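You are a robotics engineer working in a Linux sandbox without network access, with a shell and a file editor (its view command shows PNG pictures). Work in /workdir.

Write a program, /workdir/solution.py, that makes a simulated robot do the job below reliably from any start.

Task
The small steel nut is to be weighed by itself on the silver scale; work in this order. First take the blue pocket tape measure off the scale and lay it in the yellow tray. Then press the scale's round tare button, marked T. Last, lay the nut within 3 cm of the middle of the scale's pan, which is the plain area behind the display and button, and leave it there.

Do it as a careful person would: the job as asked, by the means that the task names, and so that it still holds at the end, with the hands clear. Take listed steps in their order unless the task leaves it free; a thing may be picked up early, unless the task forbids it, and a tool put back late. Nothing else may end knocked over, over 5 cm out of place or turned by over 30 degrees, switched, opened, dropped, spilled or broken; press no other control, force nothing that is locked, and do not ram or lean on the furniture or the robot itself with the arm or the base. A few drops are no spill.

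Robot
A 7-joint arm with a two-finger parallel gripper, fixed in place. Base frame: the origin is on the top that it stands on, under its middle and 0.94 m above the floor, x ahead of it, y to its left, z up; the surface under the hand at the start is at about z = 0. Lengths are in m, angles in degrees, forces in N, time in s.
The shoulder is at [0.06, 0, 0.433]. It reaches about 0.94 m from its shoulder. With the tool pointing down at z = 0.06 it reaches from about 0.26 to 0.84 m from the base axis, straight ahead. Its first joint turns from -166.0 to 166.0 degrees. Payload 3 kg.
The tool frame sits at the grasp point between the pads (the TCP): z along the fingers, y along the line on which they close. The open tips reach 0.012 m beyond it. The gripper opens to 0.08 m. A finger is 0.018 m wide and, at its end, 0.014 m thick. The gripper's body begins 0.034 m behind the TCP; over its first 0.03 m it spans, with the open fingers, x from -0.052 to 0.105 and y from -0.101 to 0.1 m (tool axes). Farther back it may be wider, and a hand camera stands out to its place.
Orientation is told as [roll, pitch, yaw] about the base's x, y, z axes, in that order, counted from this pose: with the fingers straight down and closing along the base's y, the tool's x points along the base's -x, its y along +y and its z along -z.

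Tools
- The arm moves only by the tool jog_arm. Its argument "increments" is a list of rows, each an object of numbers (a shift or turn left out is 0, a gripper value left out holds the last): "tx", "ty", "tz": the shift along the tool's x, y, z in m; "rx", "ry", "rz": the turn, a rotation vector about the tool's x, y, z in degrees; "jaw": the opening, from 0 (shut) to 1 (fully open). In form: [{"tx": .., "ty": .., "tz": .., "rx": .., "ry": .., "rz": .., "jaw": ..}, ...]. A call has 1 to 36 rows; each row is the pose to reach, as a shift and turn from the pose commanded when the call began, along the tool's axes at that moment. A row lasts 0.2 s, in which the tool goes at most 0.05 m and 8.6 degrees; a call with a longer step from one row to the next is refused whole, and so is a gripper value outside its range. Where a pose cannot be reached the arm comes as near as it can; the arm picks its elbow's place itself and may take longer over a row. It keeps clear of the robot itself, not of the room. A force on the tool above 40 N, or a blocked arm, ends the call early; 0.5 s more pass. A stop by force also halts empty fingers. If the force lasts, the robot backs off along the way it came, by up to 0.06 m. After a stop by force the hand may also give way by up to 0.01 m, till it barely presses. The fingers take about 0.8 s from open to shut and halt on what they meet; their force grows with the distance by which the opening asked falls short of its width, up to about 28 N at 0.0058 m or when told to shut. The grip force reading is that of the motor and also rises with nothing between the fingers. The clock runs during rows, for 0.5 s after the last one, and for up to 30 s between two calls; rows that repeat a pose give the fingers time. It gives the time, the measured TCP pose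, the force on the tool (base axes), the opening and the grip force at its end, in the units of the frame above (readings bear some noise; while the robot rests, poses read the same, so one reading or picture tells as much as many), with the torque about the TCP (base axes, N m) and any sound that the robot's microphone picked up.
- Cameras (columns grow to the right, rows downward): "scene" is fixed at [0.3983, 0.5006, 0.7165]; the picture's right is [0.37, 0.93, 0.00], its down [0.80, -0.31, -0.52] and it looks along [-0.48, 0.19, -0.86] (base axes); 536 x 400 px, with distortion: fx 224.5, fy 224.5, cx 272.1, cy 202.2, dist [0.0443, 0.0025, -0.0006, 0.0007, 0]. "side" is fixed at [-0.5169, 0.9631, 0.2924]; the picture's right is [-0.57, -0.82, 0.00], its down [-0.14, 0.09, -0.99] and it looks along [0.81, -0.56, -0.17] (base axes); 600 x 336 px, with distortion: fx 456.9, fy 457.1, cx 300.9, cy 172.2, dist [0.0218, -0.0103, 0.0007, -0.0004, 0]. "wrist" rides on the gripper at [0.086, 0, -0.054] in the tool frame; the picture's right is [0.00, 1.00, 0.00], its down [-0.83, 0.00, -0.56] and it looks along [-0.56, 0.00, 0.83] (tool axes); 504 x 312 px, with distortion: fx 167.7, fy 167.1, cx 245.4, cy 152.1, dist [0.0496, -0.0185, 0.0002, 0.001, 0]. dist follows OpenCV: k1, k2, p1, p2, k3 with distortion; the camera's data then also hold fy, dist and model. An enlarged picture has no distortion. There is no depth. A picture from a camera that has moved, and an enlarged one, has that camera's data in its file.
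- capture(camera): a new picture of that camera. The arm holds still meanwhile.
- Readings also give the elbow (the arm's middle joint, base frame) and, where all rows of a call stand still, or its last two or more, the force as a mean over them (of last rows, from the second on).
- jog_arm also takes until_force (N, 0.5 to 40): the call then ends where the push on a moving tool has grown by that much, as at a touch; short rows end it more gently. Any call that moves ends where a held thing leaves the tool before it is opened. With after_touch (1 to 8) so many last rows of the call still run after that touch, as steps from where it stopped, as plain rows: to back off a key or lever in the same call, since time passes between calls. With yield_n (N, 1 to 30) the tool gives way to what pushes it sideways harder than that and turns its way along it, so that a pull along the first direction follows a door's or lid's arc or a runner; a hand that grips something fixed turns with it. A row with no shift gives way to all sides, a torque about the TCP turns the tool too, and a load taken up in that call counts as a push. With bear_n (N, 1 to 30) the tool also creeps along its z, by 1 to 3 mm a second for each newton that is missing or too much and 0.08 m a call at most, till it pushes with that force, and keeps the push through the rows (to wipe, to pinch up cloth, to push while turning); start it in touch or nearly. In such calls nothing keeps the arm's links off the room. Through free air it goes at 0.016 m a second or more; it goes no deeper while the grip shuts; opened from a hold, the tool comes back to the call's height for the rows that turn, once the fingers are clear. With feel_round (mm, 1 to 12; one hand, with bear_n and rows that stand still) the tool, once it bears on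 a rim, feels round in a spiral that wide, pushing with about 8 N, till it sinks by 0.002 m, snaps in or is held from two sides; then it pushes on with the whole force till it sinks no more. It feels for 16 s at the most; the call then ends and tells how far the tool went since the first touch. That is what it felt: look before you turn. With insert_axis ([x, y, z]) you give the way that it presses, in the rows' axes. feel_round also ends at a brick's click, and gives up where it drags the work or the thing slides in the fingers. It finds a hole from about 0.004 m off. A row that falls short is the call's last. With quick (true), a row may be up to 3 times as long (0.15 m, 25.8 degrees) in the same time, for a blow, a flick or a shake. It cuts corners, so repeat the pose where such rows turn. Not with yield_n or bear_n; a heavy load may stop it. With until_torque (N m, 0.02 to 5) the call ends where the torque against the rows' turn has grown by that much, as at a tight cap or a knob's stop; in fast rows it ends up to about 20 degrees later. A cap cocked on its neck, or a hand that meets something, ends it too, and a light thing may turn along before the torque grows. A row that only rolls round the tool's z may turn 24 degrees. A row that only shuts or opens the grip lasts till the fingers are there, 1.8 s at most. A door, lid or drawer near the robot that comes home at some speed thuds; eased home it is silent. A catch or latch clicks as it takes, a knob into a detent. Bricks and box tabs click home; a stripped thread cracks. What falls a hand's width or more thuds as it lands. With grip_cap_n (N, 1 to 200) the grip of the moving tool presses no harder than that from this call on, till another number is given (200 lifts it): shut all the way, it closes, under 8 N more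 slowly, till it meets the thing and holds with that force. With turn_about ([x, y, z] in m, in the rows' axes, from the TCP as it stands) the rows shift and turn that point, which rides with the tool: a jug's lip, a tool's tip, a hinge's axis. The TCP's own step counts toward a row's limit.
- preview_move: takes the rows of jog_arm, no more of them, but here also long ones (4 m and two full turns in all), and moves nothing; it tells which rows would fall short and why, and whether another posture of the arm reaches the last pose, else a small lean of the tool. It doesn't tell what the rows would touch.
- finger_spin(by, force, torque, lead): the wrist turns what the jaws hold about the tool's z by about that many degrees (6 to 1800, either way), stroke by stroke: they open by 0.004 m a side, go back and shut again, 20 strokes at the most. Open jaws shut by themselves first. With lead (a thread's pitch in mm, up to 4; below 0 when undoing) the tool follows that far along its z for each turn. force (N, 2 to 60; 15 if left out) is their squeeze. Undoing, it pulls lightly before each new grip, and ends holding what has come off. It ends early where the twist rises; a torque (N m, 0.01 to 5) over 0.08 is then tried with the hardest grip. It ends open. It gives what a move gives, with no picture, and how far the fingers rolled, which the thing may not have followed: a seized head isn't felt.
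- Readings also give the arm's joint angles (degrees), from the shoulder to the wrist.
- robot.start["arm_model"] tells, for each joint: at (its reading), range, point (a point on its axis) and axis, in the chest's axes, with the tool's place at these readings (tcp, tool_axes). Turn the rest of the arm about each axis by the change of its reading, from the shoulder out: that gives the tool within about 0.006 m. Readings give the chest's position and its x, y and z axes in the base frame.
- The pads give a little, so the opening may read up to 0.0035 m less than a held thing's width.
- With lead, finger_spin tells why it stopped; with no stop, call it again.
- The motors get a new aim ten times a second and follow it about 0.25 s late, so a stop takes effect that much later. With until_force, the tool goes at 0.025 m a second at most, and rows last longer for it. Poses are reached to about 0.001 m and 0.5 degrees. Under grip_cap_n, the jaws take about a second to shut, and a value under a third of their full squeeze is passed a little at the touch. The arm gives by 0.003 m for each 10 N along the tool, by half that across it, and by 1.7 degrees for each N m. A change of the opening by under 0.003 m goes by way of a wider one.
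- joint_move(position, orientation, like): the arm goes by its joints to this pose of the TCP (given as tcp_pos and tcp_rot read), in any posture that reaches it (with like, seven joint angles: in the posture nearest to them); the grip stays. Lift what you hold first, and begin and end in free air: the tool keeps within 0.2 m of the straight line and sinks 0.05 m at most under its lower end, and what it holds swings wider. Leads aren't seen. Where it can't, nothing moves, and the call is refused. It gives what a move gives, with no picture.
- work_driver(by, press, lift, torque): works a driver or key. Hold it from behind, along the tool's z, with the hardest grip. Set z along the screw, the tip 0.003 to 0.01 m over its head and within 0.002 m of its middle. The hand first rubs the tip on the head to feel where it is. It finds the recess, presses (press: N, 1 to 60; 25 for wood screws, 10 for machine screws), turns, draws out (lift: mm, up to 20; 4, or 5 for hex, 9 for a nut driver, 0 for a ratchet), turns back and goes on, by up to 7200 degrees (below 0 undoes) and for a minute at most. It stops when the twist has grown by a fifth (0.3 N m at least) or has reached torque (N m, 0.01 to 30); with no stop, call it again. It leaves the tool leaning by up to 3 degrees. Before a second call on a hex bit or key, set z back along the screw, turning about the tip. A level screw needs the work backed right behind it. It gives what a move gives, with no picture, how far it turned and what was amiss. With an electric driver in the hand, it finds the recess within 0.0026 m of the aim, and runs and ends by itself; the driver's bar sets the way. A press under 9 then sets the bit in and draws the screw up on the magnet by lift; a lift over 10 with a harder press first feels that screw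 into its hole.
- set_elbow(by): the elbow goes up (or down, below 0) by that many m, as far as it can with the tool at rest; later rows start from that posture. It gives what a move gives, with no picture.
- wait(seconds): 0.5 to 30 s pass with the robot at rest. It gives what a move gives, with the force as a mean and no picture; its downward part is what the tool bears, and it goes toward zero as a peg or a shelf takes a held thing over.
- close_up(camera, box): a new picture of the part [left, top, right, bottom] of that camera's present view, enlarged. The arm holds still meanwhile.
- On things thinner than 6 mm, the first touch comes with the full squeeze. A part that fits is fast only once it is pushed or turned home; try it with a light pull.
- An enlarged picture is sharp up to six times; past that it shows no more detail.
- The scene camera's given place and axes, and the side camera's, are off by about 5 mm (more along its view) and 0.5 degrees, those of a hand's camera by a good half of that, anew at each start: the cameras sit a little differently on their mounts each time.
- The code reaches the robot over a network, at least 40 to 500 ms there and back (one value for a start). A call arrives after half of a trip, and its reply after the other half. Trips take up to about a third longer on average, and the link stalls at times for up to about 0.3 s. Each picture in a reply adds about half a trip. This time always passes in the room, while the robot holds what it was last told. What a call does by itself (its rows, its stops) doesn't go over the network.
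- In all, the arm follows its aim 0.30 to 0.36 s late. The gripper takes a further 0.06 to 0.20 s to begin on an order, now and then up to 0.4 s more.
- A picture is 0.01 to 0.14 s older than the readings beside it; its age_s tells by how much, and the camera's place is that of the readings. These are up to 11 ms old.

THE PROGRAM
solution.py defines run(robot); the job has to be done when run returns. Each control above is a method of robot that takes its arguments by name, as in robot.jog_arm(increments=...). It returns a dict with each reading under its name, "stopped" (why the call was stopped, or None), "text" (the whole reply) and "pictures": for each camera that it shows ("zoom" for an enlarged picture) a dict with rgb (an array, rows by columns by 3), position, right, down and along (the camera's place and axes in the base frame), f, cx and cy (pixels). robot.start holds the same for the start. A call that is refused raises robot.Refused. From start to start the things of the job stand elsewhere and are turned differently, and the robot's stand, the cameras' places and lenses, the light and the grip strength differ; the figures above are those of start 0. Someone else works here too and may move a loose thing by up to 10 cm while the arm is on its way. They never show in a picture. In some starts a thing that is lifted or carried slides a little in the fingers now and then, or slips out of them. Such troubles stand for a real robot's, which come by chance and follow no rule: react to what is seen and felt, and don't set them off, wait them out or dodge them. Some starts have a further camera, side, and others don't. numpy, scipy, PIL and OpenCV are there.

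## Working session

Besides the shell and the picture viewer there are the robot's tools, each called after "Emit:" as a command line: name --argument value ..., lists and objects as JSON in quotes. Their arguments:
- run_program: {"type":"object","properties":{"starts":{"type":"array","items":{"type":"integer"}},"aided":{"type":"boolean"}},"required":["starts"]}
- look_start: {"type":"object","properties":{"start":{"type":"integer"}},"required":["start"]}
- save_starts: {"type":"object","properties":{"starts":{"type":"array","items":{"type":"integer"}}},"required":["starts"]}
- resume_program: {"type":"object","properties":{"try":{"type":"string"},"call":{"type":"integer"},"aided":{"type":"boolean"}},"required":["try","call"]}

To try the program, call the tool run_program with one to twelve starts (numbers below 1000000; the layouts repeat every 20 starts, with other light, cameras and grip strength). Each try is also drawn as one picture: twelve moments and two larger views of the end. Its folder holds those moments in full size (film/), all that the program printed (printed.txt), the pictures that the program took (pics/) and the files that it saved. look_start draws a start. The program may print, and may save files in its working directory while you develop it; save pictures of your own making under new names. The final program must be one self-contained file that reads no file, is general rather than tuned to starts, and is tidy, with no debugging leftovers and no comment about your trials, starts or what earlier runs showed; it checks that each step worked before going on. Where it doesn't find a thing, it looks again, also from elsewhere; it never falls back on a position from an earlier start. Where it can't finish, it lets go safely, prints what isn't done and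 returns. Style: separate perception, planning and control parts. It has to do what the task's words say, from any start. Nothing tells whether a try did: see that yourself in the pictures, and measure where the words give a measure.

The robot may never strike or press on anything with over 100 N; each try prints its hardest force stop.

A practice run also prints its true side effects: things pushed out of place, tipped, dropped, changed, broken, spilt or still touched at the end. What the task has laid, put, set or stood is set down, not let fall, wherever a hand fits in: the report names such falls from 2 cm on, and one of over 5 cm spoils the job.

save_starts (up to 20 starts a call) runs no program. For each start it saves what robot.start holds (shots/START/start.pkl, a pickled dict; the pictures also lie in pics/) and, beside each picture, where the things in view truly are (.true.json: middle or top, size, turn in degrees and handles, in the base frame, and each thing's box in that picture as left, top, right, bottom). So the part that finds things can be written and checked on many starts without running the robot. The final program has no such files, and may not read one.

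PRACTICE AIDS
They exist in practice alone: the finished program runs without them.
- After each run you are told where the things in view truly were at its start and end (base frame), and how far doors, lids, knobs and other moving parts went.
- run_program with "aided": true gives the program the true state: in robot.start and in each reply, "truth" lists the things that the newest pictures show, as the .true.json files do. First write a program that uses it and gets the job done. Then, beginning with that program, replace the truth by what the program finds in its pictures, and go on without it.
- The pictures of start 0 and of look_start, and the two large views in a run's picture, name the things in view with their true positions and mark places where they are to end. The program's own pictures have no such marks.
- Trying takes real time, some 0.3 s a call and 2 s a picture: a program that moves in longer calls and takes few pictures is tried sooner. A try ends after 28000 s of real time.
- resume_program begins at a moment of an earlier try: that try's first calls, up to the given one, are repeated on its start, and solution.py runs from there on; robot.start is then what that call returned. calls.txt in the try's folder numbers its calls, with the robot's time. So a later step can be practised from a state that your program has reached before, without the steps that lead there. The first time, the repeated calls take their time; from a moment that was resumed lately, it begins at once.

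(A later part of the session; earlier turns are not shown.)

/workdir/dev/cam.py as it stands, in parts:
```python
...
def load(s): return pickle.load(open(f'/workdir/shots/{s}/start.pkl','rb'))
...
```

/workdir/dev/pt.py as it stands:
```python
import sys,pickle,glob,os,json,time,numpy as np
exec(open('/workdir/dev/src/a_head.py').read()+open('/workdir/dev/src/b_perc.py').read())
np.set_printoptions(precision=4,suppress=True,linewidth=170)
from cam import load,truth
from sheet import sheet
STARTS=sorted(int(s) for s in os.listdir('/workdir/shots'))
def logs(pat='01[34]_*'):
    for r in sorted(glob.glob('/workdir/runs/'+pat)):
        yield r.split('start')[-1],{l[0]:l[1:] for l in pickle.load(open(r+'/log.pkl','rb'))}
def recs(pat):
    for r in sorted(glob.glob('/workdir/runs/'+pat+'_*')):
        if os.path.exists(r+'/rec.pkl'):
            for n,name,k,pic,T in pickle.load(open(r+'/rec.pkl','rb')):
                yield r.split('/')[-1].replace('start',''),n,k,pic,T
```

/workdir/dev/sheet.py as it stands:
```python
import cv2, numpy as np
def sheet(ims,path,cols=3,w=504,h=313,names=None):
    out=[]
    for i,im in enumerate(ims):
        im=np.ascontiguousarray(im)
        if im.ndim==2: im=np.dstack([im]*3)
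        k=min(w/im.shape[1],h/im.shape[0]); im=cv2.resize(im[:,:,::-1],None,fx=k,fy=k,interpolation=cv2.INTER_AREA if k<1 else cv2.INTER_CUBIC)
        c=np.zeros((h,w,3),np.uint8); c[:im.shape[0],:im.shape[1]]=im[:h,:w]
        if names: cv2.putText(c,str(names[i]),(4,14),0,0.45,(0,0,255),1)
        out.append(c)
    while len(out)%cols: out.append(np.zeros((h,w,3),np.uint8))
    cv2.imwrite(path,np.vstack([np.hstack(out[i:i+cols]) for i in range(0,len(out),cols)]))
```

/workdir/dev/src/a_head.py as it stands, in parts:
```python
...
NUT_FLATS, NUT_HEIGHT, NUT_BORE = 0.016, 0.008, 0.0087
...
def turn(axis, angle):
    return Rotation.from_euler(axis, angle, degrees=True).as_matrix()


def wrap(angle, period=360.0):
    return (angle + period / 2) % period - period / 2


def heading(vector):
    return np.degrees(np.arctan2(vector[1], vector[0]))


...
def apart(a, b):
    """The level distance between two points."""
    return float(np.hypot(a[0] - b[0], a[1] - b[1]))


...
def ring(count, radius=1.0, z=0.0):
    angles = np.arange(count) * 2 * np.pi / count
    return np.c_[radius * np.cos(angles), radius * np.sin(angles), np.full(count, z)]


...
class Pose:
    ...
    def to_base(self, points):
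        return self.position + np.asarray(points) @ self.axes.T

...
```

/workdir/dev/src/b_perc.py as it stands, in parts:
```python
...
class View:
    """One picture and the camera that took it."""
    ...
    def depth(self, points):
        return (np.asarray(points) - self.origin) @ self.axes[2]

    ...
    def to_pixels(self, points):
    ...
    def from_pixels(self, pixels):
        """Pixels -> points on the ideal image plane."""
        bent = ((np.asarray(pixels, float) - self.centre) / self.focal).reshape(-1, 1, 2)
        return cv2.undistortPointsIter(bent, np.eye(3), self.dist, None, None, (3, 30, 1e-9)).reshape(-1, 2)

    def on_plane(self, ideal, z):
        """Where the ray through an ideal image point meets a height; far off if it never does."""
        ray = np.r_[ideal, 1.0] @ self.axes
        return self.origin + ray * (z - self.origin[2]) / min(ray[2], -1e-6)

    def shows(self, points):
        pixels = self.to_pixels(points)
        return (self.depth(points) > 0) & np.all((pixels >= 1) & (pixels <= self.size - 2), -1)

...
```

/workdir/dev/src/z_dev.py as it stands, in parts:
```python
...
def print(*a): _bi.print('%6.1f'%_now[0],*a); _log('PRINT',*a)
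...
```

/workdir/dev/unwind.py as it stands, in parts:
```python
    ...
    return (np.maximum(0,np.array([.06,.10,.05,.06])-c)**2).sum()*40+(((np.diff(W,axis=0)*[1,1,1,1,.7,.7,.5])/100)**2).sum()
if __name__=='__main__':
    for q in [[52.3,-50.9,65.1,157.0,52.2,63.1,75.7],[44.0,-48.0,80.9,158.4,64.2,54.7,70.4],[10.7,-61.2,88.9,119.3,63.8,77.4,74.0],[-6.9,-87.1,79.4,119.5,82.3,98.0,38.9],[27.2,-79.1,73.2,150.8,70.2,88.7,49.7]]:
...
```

```bash
cd /workdir; cat > dev/sh2.py <<'EOF'
import sys,pickle,numpy as np
sys.path.insert(0,'/workdir/dev')
from sheet import sheet
C={}
def R(k):
    if k not in C: C[k]={r[0]:r for r in pickle.load(open('/workdir/runs/%s_start%s/rec.pkl'%k,'rb'))}
    return C[k]
ims=[];lab=[]
for a in sys.argv[2:]:
    run,s,ns=a.split(':')
    for n in ns.split(','): ims.append(np.asarray(R((run,s))[int(n)][3]['rgb'])); lab.append(s+':'+n)
cols=int(sys.argv[1]); w=1512//cols
sheet(ims,'/workdir/dev/v/show.png',cols,w,int(w*312/504),lab)
EOF
grep -E "close_up|capture|measure_tape" runs/021_start182/log.txt | awk '$1>70 && $1<101' | cut -c1-100; python dev/sh2.py 4 021:177:43,44,45,48 021:179:46,48 021:178:95,96 021:181:121,122 021:184:97,98 021:183:116,121,131,148
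```

```text
  73.4 52 close_up {'camera': 'wrist', 'box': [147, 84, 341, 204]}
  73.4       measure_tape None
  73.4 53 capture {'camera': 'wrist'}
  73.4 54 close_up {'camera': 'wrist', 'box': [145, 109, 323, 219]}
  73.4       measure_tape None
  80.6 56 capture {'camera': 'wrist'}
  80.6 57 close_up {'camera': 'wrist', 'box': [257, 172, 341, 224]}
  80.6       measure_tape None
  80.6 58 close_up {'camera': 'wrist', 'box': [201, 141, 285, 193]}
  80.6       measure_tape None
  80.6 59 capture {'camera': 'scene'}
  80.6 60 close_up {'camera': 'scene', 'box': [211, 217, 300, 284]}
  80.6       measure_tape [0.2564 0.6063 0.0174] yaw 40.4 tilt 32.2 err [ -2.7   0.6 -16.6] 0.4 true
  88.9 62 close_up {'camera': 'wrist', 'box': [155, 81, 333, 192]}
  88.9       measure_tape [0.2573 0.6132 0.0223] yaw 33.5 tilt 30.6 err [ -7.8  -4.1 -11.7] -6.5 tru
  91.2 64 close_up {'camera': 'wrist', 'box': [152, 82, 336, 196]}
  91.2       measure_tape [0.2575 0.6134 0.0218] yaw 32.6 tilt 30.2 err [ -8.1  -4.2 -12.2] -7.4 tru
  91.2 65 capture {'camera': 'wrist'}
  95.6 68 close_up {'camera': 'wrist', 'box': [151, 80, 335, 194]}
  95.6       measure_tape [0.2599 0.6102 0.0229] yaw 43.8 tilt 31.0 err [ -7.9  -0.2 -11.1] 3.8 true
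  97.8 70 close_up {'camera': 'wrist', 'box': [153, 83, 337, 197]}
  97.8       measure_tape [0.2589 0.6097 0.0242] yaw 41.9 tilt 31.4 err [-6.7 -0.5 -9.8] 1.9 truetil
 100.4 73 close_up {'camera': 'wrist', 'box': [151, 82, 336, 197]}
 100.4       measure_tape None
 100.4 74 capture {'camera': 'wrist'}
 100.4 75 close_up {'camera': 'wrist', 'box': [147, 84, 340, 203]}
 100.4       measure_tape None
```

View /workdir/dev/v/show.png

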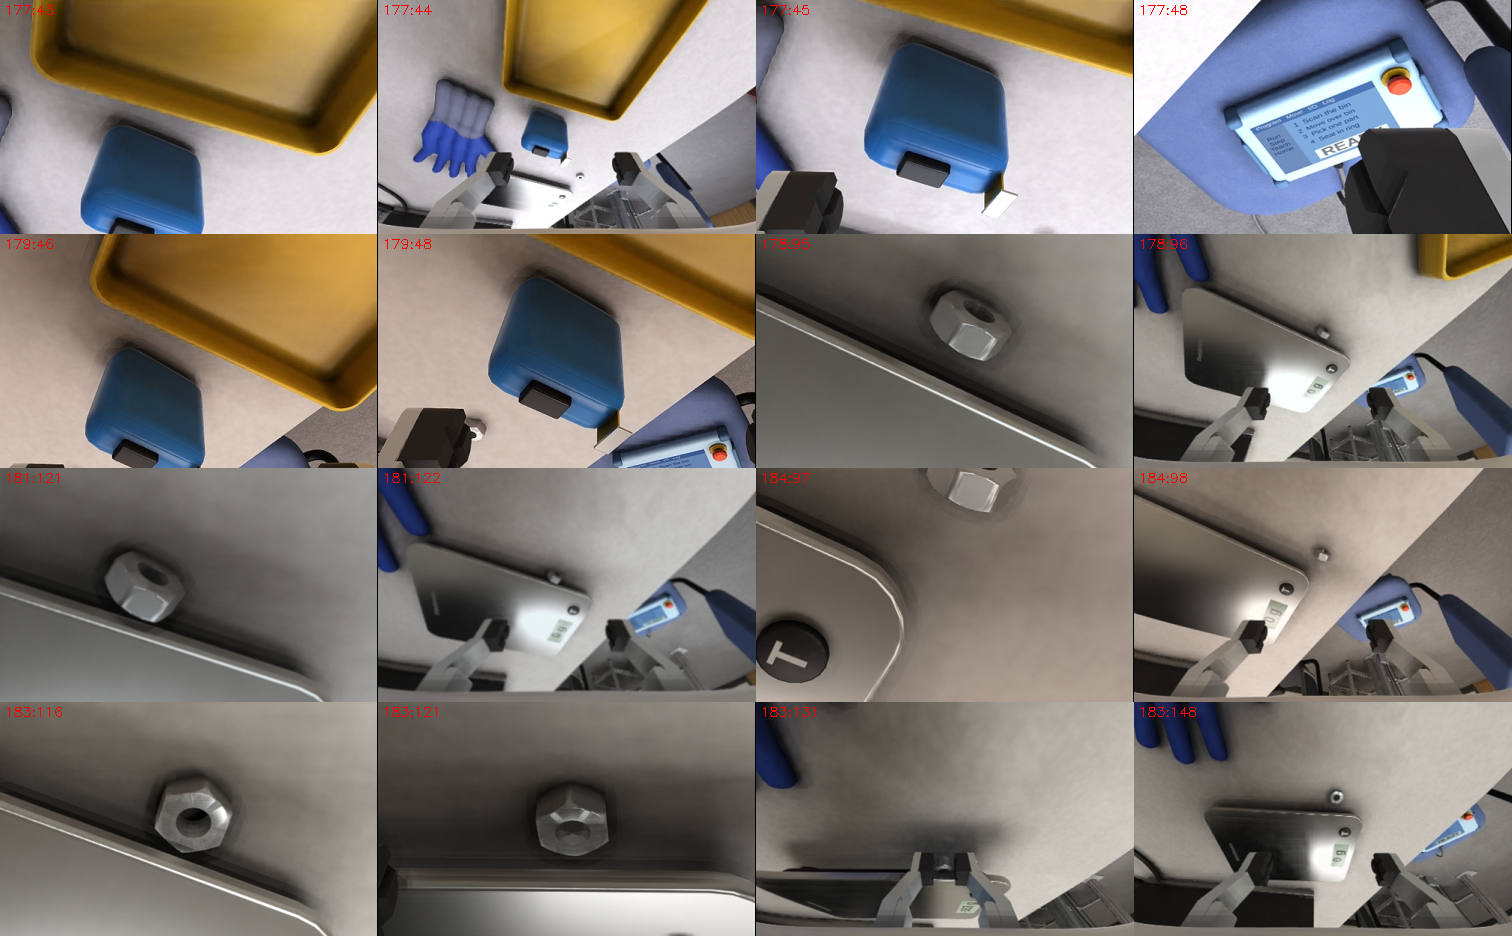

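```bash
cd /workdir; for s in 180 181 183; do echo == $s;  grep -A400 "STRESS tape" runs/021_start$s/log.txt | grep -E "STRESS|PRINT|close_up|measure_tape|jaw': 0.0" | head -24 | cut -c1-130; done; python dev/sh2.py 4 021:182:54,57,60,62,68,70,73,74
```

```text
== 180
  49.7 STRESS tape measure 0.023505673559009937
  58.1 40 jog_arm 1 {} {'jaw': 0.0} [0.1252, 0.5179, 0.1101] [0.2, 0.2, 45.3] F [-0.04, 0.07, 0.08] gap 0.0   
  58.1 PRINT Trying again to lay the tape measure in the tray: the tape measure slipped out of the fingers.
  65.0 45 close_up {'camera': 'wrist', 'box': [149, 84, 340, 203]}
  65.0       measure_tape [0.1409 0.5377 0.017 ] yaw 33.7 tilt 21.0 err [ -8.2  -4.8 -12. ] -2.3 truetilt 23
  67.2 47 close_up {'camera': 'wrist', 'box': [155, 81, 335, 192]}
  67.2       measure_tape [0.1397 0.5348 0.0208] yaw 35.8 tilt 21.9 err [-5.6 -3.1 -8.2] -0.2 truetilt 23
  69.2 49 close_up {'camera': 'wrist', 'box': [153, 82, 336, 195]}
  69.2       measure_tape [0.1399 0.5352 0.0202] yaw 35.9 tilt 21.7 err [-6.  -3.3 -8.8] -0.1 truetilt 23
  73.6 53 close_up {'camera': 'wrist', 'box': [156, 81, 336, 193]}
  73.6       measure_tape [0.1432 0.5343 0.0185] yaw 36.7 tilt 21.5 err [ -8.1  -0.6 -10.5] 0.7 truetilt 23
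  75.5 55 close_up {'camera': 'wrist', 'box': [155, 81, 336, 193]}
  75.5       measure_tape [0.1433 0.5343 0.0183] yaw 36.4 tilt 21.4 err [ -8.2  -0.6 -10.7] 0.4 truetilt 23
  78.4 57 close_up {'camera': 'wrist', 'box': [118, 98, 372, 255]}
  78.4       measure_tape None
  81.0 59 close_up {'camera': 'wrist', 'box': [153, 81, 334, 193]}
  81.0       measure_tape [0.1429 0.5343 0.0189] yaw 36.4 tilt 21.5 err [ -7.9  -0.9 -10.1] 0.4 truetilt 23
  91.3 62 jog_arm 1 {} {'jaw': 0.0} [0.143, 0.5345, 0.0231] [-0.2, 0.1, 35.9] F [0.19, -0.18, 0.08] gap 0.0649   
 114.0 76 close_up {'camera': 'wrist', 'box': [151, 83, 337, 198]}
 114.0       measure_tape [0.041  0.4576 0.019 ] yaw 39.8 tilt 0.0 err [-2.5 -0.1 -1. ] 3.8 truetilt 0
 116.1 78 close_up {'camera': 'wrist', 'box': [155, 81, 335, 193]}
 116.1       measure_tape [0.0408 0.4576 0.019 ] yaw 39.2 tilt 0.0 err [-2.4 -0.3 -1. ] 3.2 truetilt 0
 120.5 81 close_up {'camera': 'wrist', 'box': [155, 81, 335, 192]}
 122.5 84 close_up {'camera': 'wrist', 'box': [155, 80, 334, 191]}
== 181
  49.5 STRESS tape measure 0.017391275288815903
  57.6 43 jog_arm 1 {} {'jaw': 0.0} [0.2553, 0.363, 0.1099] [-0.1, -0.4, 84.9] F [0.27, 0.01, -0.04] gap 0.0   
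  57.6 PRINT Trying again to lay the tape measure in the tray: the tape measure slipped out of the fingers.
  63.8 48 close_up {'camera': 'wrist', 'box': [151, 83, 345, 203]}
  63.8       measure_tape [0.2674 0.3915 0.015 ] yaw 72.1 tilt 0.0 err [-2.1  1.8 -1. ] 0.1 truetilt 0
  66.0 50 close_up {'camera': 'wrist', 'box': [157, 79, 336, 190]}
  66.0       measure_tape [0.2672 0.3908 0.015 ] yaw 71.5 tilt 0.0 err [-1.5  1.8 -1. ] -0.5 truetilt 0
  68.7 54 close_up {'camera': 'wrist', 'box': [159, 80, 336, 189]}
  68.7       measure_tape [0.2673 0.3912 0.015 ] yaw 71.6 tilt 0.0 err [-1.9  1.8 -1. ] -0.4 truetilt 0
  71.5 56 close_up {'camera': 'wrist', 'box': [117, 99, 376, 259]}
  71.5       measure_tape [0.267  0.3915 0.015 ] yaw 71.9 tilt 0.0 err [-2.1  1.4 -1. ] -0.1 truetilt 0
  79.1 58 jog_arm 1 {} {'jaw': 0.0} [0.2683, 0.3923, 0.018] [-0.1, 0.1, 71.3] F [0.06, 0.16, -0.01] gap 0.0649   
 100.3 76 close_up {'camera': 'wrist', 'box': [157, 80, 339, 192]}
 100.3       measure_tape [0.1907 0.2534 0.019 ] yaw 91.5 tilt 0.0 err [-1.4  0.8 -1. ] -0.5 truetilt 0
 105.2 79 close_up {'camera': 'wrist', 'box': [155, 79, 335, 190]}
 107.0 81 close_up {'camera': 'wrist', 'box': [159, 80, 338, 190]}
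 108.8 84 close_up {'camera': 'wrist', 'box': [157, 80, 338, 192]}
 111.8 86 close_up {'camera': 'wrist', 'box': [122, 122, 353, 265]}
 114.1 87 jog_arm 1 {} {'jaw': 0.0} [0.3308, 0.6755, 0.0621] [0.3, 0.1, 66.7] F [-0.05, -0.04, -0.08] gap 0.0   
 124.8 93 close_up {'camera': 'wrist', 'box': [159, 82, 337, 192]}
 124.8 94 close_up {'camera': 'wrist', 'box': [191, 130, 285, 188]}
 128.6 97 close_up {'camera': 'wrist', 'box': [198, 113, 297, 174]}
 130.2 99 close_up {'camera': 'wrist', 'box': [199, 115, 297, 175]}
 133.2 102 close_up {'camera': 'wrist', 'box': [198, 114, 297, 176]}
== 183
  41.4 STRESS tape measure 0.023150263468062763
  48.8 39 jog_arm 1 {} {'jaw': 0.0} [0.2282, 0.3803, 0.1094] [0.3, 0.1, 33.4] F [-0.02, 0.13, 0.06] gap 0.0   
  48.8 PRINT Trying again to lay the tape measure in the tray: the tape measure slipped out of the fingers.
  55.4 44 close_up {'camera': 'wrist', 'box': [148, 84, 342, 204]}
  55.4       measure_tape [0.232  0.4039 0.0283] yaw 36.6 tilt 23.2 err [-6.1 -2.5 -6.7] -3.4 truetilt 25
  57.4 46 close_up {'camera': 'wrist', 'box': [151, 84, 339, 200]}
  57.4       measure_tape [0.2311 0.4011 0.0303] yaw 39.0 tilt 23.0 err [-3.6 -1.1 -4.7] -1.0 truetilt 25
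  60.6 50 close_up {'camera': 'wrist', 'box': [150, 84, 340, 201]}
  60.6       measure_tape [0.2309 0.4002 0.0321] yaw 39.8 tilt 23.4 err [-2.9 -0.5 -2.9] -0.2 truetilt 25
  63.4 52 close_up {'camera': 'wrist', 'box': [111, 91, 378, 256]}
  63.4       measure_tape None
  65.7 54 close_up {'camera': 'wrist', 'box': [149, 85, 340, 204]}
  65.7       measure_tape [0.2311 0.4007 0.0314] yaw 39.6 tilt 23.1 err [-3.4 -0.7 -3.6] -0.4 truetilt 25
  75.1 57 jog_arm 1 {} {'jaw': 0.0} [0.2372, 0.4048, 0.0345] [-0.3, 0.2, 39.2] F [-0.08, -0.04, 0.23] gap 0.0702   
  79.9 PRINT Trying again to lay the tape measure in the tray: the tape measure slipped out of the fingers.
  88.0 67 close_up {'camera': 'wrist', 'box': [150, 84, 340, 202]}
  88.0       measure_tape [0.1572 0.2913 0.019 ] yaw 28.6 tilt 0.0 err [-1.3  0.3 -1. ] 3.6 truetilt 0
  89.5 69 close_up {'camera': 'wrist', 'box': [155, 82, 335, 194]}
  89.5       measure_tape [0.1571 0.2915 0.019 ] yaw 28.2 tilt 0.0 err [-1.3 -0.  -1. ] 3.2 truetilt 0
  93.9 72 close_up {'camera': 'wrist', 'box': [155, 81, 335, 192]}
  95.4 74 close_up {'camera': 'wrist', 'box': [156, 81, 333, 191]}
  97.1 77 close_up {'camera': 'wrist', 'box': [156, 82, 334, 192]}
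  99.8 79 close_up {'camera': 'wrist', 'box': [121, 122, 349, 263]}
 101.6 80 jog_arm 1 {} {'jaw': 0.0} [0.2943, 0.6425, 0.0635] [-0.1, 0.2, 68.1] F [0.05, 0.1, 0.13] gap 0.0   
```

View /workdir/dev/v/show.png

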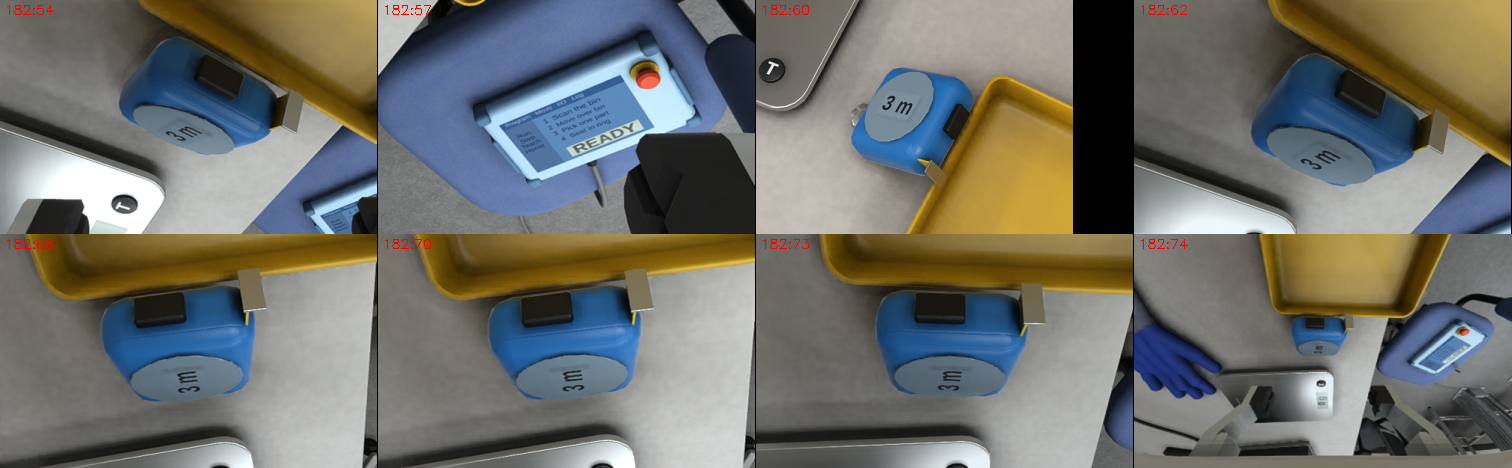

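```bash
cd /workdir; sed -n '88,100p' runs/021_start183/log.txt | cut -c1-190; cat > dev/t15.py <<'EOF'
from pt import *
def edges(view, step):
    down, right = np.gradient(cv2.GaussianBlur(view.light, (0, 0), 0.00025 / step))
    slope = (right + 1j * down) / step / 1000
    return (slope ** 2 / (np.abs(slope) ** 2 + EPS ** 2)).astype(np.complex64)
EPS=0.06
CORNERS=np.vstack([ring(6, NUT_FLATS / 3 ** 0.5, side * 0.42 * NUT_HEIGHT) for side in (-1, 1)])
def score(view, near):
    step=view.depth(near)/view.focal[0]
    E=edges(view,step)
    best=(0,None)
    facing=heading(view.origin-near)
    for yaw in facing+np.arange(-85,90,10):
        pose=Pose(near, turn('z',yaw+90)@turn('x',90))
        px=lambda p: view.to_pixels(pose.to_base(p))-view.to_pixels(near)
        reach=int(0.016/step)
        lines=[cv2.convexHull(np.float32(px(CORNERS)))[:,0], px(CORNERS[[1,2,8,7]]), px(ring(12,NUT_BORE/2,NUT_HEIGHT/2))]
        k=np.zeros((2*reach+1,2*reach+1,2),np.float32)
        for line in lines:
            for a,b in zip(line,np.roll(line,1,0)):
                w=-np.exp(2j*np.angle((b-a)@[1,1j]))
                cv2.line(k,np.round(a+reach).astype(int),np.round(b+reach).astype(int),(w.real,w.imag))
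        n=k.any(-1).sum()
        m=(cv2.filter2D(np.ascontiguousarray(E.real),-1,k[...,0],borderType=0)+cv2.filter2D(np.ascontiguousarray(E.imag),-1,k[...,1],borderType=0))/n
        _,s,_,loc=cv2.minMaxLoc(m)
        if s>best[0]: best=(s,view.on_plane(view.from_pixels([loc])[0],near[2]),yaw,[l+loc for l in lines])
    return best
if __name__=='__main__':
  ims=[];lab=[]
  for run in ('020','021'):
    for name,n,k,pic,T in recs(run):
        t=T.get('nut')
        if not t or 'box' not in k or t['tilt']!=90: continue
        v=View(pic); c=np.array(t['centre'])
        if not v.shows(c[None]).all() or v.focal[0]/v.depth(c)<2500: continue
        s,p,yaw,lines=score(v,v.on_plane([0,0],0.008)*0+c+[0.005,0.005,0])
        print(name,n,k['camera'],'%.1f px/mm'%(v.focal[0]/v.depth(c)/1000),'%.2f'%s,((p-c)*1000).round(1),round(wrap(yaw-t['yaw'],180)))
        im=np.array(pic['rgb']).copy()
        cv2.polylines(im,[np.round(l).astype(np.int32) for l in lines],True,(255,0,0),1); ims.append(im); lab.append(name+':%d'%n)
  sheet(ims[:9],'/workdir/dev/v/show.png',3,504,312,lab)
EOF
cd dev; time python t15.py
```

```text
  75.1 57 jog_arm 1 {} {'jaw': 0.0} [0.2372, 0.4048, 0.0345] [-0.3, 0.2, 39.2] F [-0.08, -0.04, 0.23] gap 0.0702   
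  75.1 58 capture {'camera': 'scene'}
  75.1       measure_scale [0.4101 0.6097 0.018 ] yaw -135.8 tilt 0.0 err [-1.2  1.7  0. ] -0.8 truetilt None
  75.1       measure_tray None
  75.1 59 preview_move every row is in reach
  75.1 60 preview_move every row is in reach
  79.9 61 jog_arm 17 {}  [0.1689, 0.302, 0.0735] [-0.2, 0.0, 39.1] F [0.16, -0.06, -1.16] gap 0.0651   
  79.9 PRINT Trying again to lay the tape measure in the tray: the tape measure slipped out of the fingers.
  81.2 62 jog_arm 1 {} {'jaw': 0.96375} [0.1689, 0.302, 0.0735] [-0.2, 0.0, 39.1] F [-0.13, -0.07, -0.33] gap 0.0771   
  83.0 63 jog_arm 5 {}  [0.1681, 0.3024, 0.125] [-0.2, 0.0, 39.1] F [-0.12, -0.18, 0.0] gap 0.0771   
  84.6 64 jog_arm 1 {} {'jaw': 1.0} [0.1681, 0.3024, 0.1249] [-0.2, 0.0, 39.1] F [-0.02, -0.14, 0.06] gap 0.0799   
  85.6 65 jog_arm 1 {} {'jaw': 1.0} [0.1681, 0.3024, 0.1249] [-0.2, 0.0, 39.1] F [0.06, 0.2, 0.11] gap 0.0799   
  88.0 66 jog_arm 8 {}  [0.1631, 0.2977, 0.1229] [0.1, 0.1, 70.7] F [0.29, -0.08, -0.09] gap 0.0799   
020_173 97 wrist 5.5 px/mm 0.35 [-0.2 -2.5  0. ] -90
021_178 95 wrist 5.5 px/mm 0.58 [-0.1 -0.2  0. ] 85
021_181 121 wrist 5.3 px/mm 0.62 [ 4.  -3.4  0. ] -89
021_184 97 wrist 5.9 px/mm 0.48 [62.9 34.   0. ] -81
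real	0m3.057s
user	0m2.432s
sys	0m0.568s
```

View /workdir/dev/v/show.png

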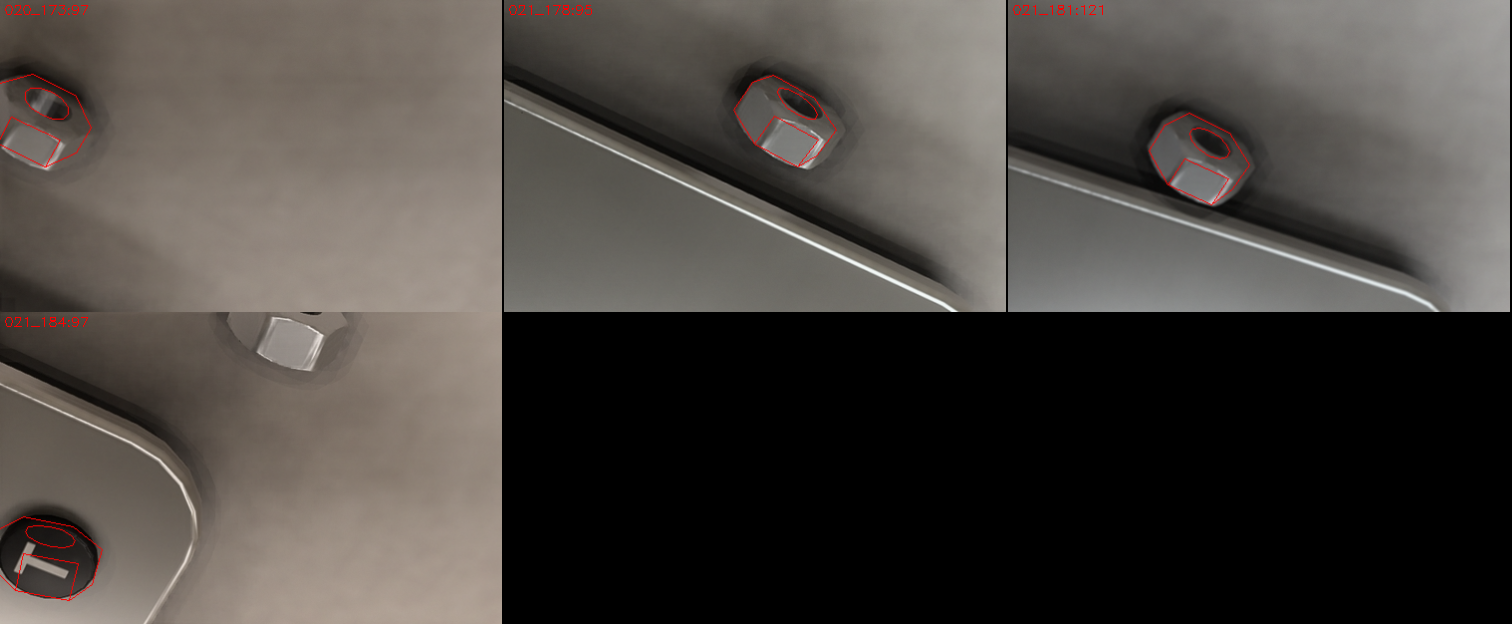

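```bash
cd /workdir/dev; cat > t16.py <<'EOF'
from pt import *
EPS=float(sys.argv[1]); SIG=float(sys.argv[2])
CORNERS=np.vstack([ring(6, NUT_FLATS / 3 ** 0.5, side * 0.42 * NUT_HEIGHT) for side in (-1, 1)])
def score(view, near):
    step=view.depth(near)/view.focal[0]
    down, right = np.gradient(cv2.GaussianBlur(view.light, (0, 0), SIG / step))
    slope = (right + 1j * down) / step / 1000
    E=(slope ** 2 / (np.abs(slope) ** 2 + EPS ** 2)).astype(np.complex64)
    Er,Ei=np.ascontiguousarray(E.real),np.ascontiguousarray(E.imag)
    best=(-1,None)
    facing=heading(view.origin-near)
    for yaw in facing+np.arange(-85,90,10):
        pose=Pose(near, turn('z',yaw+90)@turn('x',90))
        px=lambda p: view.to_pixels(pose.to_base(p))-view.to_pixels(near)
        reach=int(0.016/step)
        lines=[cv2.convexHull(np.float32(px(CORNERS)))[:,0], px(CORNERS[[1,2,8,7]]), px(ring(12,NUT_BORE/2,NUT_HEIGHT/2))]
        ms=[]
        for line in lines:
            k=np.zeros((2*reach+1,2*reach+1,2),np.float32)
            for a,b in zip(line,np.roll(line,1,0)):
                w=-np.exp(2j*np.angle((b-a)@[1,1j]))
                cv2.line(k,np.round(a+reach).astype(int),np.round(b+reach).astype(int),(w.real,w.imag))
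            n=k.any(-1).sum()
            ms.append((cv2.filter2D(Er,-1,k[...,0],borderType=0)+cv2.filter2D(Ei,-1,k[...,1],borderType=0))/n)
        m=np.cbrt(np.prod(np.maximum(ms,0),0))
        _,s,_,loc=cv2.minMaxLoc(m)
        if s>best[0]: best=(s,view.on_plane(view.from_pixels([loc])[0],near[2]),yaw,[round(float(x[loc[1],loc[0]]),2) for x in ms])
    return best
res=[]
for run in sys.argv[3:]:
    for i,(name,n,k,pic,T) in enumerate(recs(run)):
        t=T.get('nut')
        if not t or 'box' not in k: continue
        v=View(pic); c=np.array(t['centre']); mid=v.on_plane([0,0],0.008)
        sc=v.focal[0]/v.depth(mid)
        if not 3300<sc<7000: continue
        inview=v.shows(c[None]).all()
        if inview and t['tilt']!=90 and i%4: continue
        s,p,yaw,ms=score(v,mid)
        res.append((('stand' if t['tilt']==90 else 'flat') if inview else 'none',s,name,n,ms,round(apart(p,c)*1000),round(wrap(yaw-t['yaw']+90,180))))
for kind in ('stand','flat','none'):
    r=sorted([x for x in res if x[0]==kind],key=lambda x:-x[1]); print(kind,len(r))
    for x in r[:7]: print('   %.2f'%x[1],*x[2:])
EOF
(python t16.py 0.06 0.00025 020 021 > /tmp/a.txt &  python t16.py 0.1 0.0002 020 021 > /tmp/b.txt; wait); cat /tmp/a.txt /tmp/b.txt
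```

```text
stand 4
   0.64 021_181 121 [0.71, 0.51, 0.73] 6 -4
   0.46 021_178 95 [0.54, 0.41, 0.45] 2 3
   0.46 021_184 97 [0.62, 0.34, 0.46] 70 15
   0.38 020_173 97 [0.35, 0.33, 0.48] 8 -3
flat 38
   0.61 021_183 258 [0.59, 0.58, 0.65] 8 56
   0.60 021_183 236 [0.63, 0.58, 0.58] 8 55
   0.59 021_183 156 [0.65, 0.48, 0.65] 10 8
   0.57 021_182 275 [0.83, 0.45, 0.49] 52 -84
   0.51 020_169 117 [0.48, 0.5, 0.56] 4 -64
   0.50 021_184 76 [0.42, 0.5, 0.59] 6 -63
   0.49 020_175 98 [0.43, 0.48, 0.58] 6 -62
none 20
   0.53 021_179 49 [0.52, 0.33, 0.89] 247 44
   0.42 021_181 94 [0.26, 0.31, 0.9] 143 -83
   0.38 021_178 71 [0.26, 0.31, 0.7] 144 -86
   0.38 020_173 75 [0.29, 0.26, 0.72] 160 -78
   0.38 021_183 87 [0.3, 0.26, 0.69] 159 -81
   0.37 020_170 70 [0.25, 0.4, 0.52] 143 88
   0.37 020_172 77 [0.32, 0.25, 0.66] 163 -81
stand 4
   0.57 021_181 121 [0.66, 0.44, 0.65] 6 -4
   0.41 021_178 95 [0.5, 0.39, 0.36] 2 3
   0.39 021_184 97 [0.5, 0.32, 0.37] 70 5
   0.33 020_173 97 [0.33, 0.28, 0.4] 8 -3
flat 38
   0.56 021_183 258 [0.52, 0.52, 0.64] 8 56
   0.56 021_183 236 [0.53, 0.55, 0.58] 8 55
   0.55 021_183 156 [0.62, 0.47, 0.58] 10 8
   0.52 021_182 275 [0.76, 0.41, 0.44] 52 -84
   0.46 020_169 117 [0.44, 0.41, 0.54] 3 56
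   0.45 021_184 76 [0.56, 0.32, 0.51] 7 -73
   0.45 020_173 83 [0.4, 0.4, 0.57] 9 6
none 20
   0.51 021_179 49 [0.41, 0.37, 0.9] 244 44
   0.39 021_181 94 [0.23, 0.29, 0.9] 143 -83
   0.34 021_178 71 [0.21, 0.35, 0.53] 143 -86
   0.34 020_173 75 [0.27, 0.24, 0.59] 160 -78
   0.34 020_176 77 [0.16, 0.29, 0.83] 142 -77
   0.34 021_184 62 [0.35, 0.5, 0.22] 157 -81
   0.34 021_183 87 [0.37, 0.47, 0.22] 151 89
```

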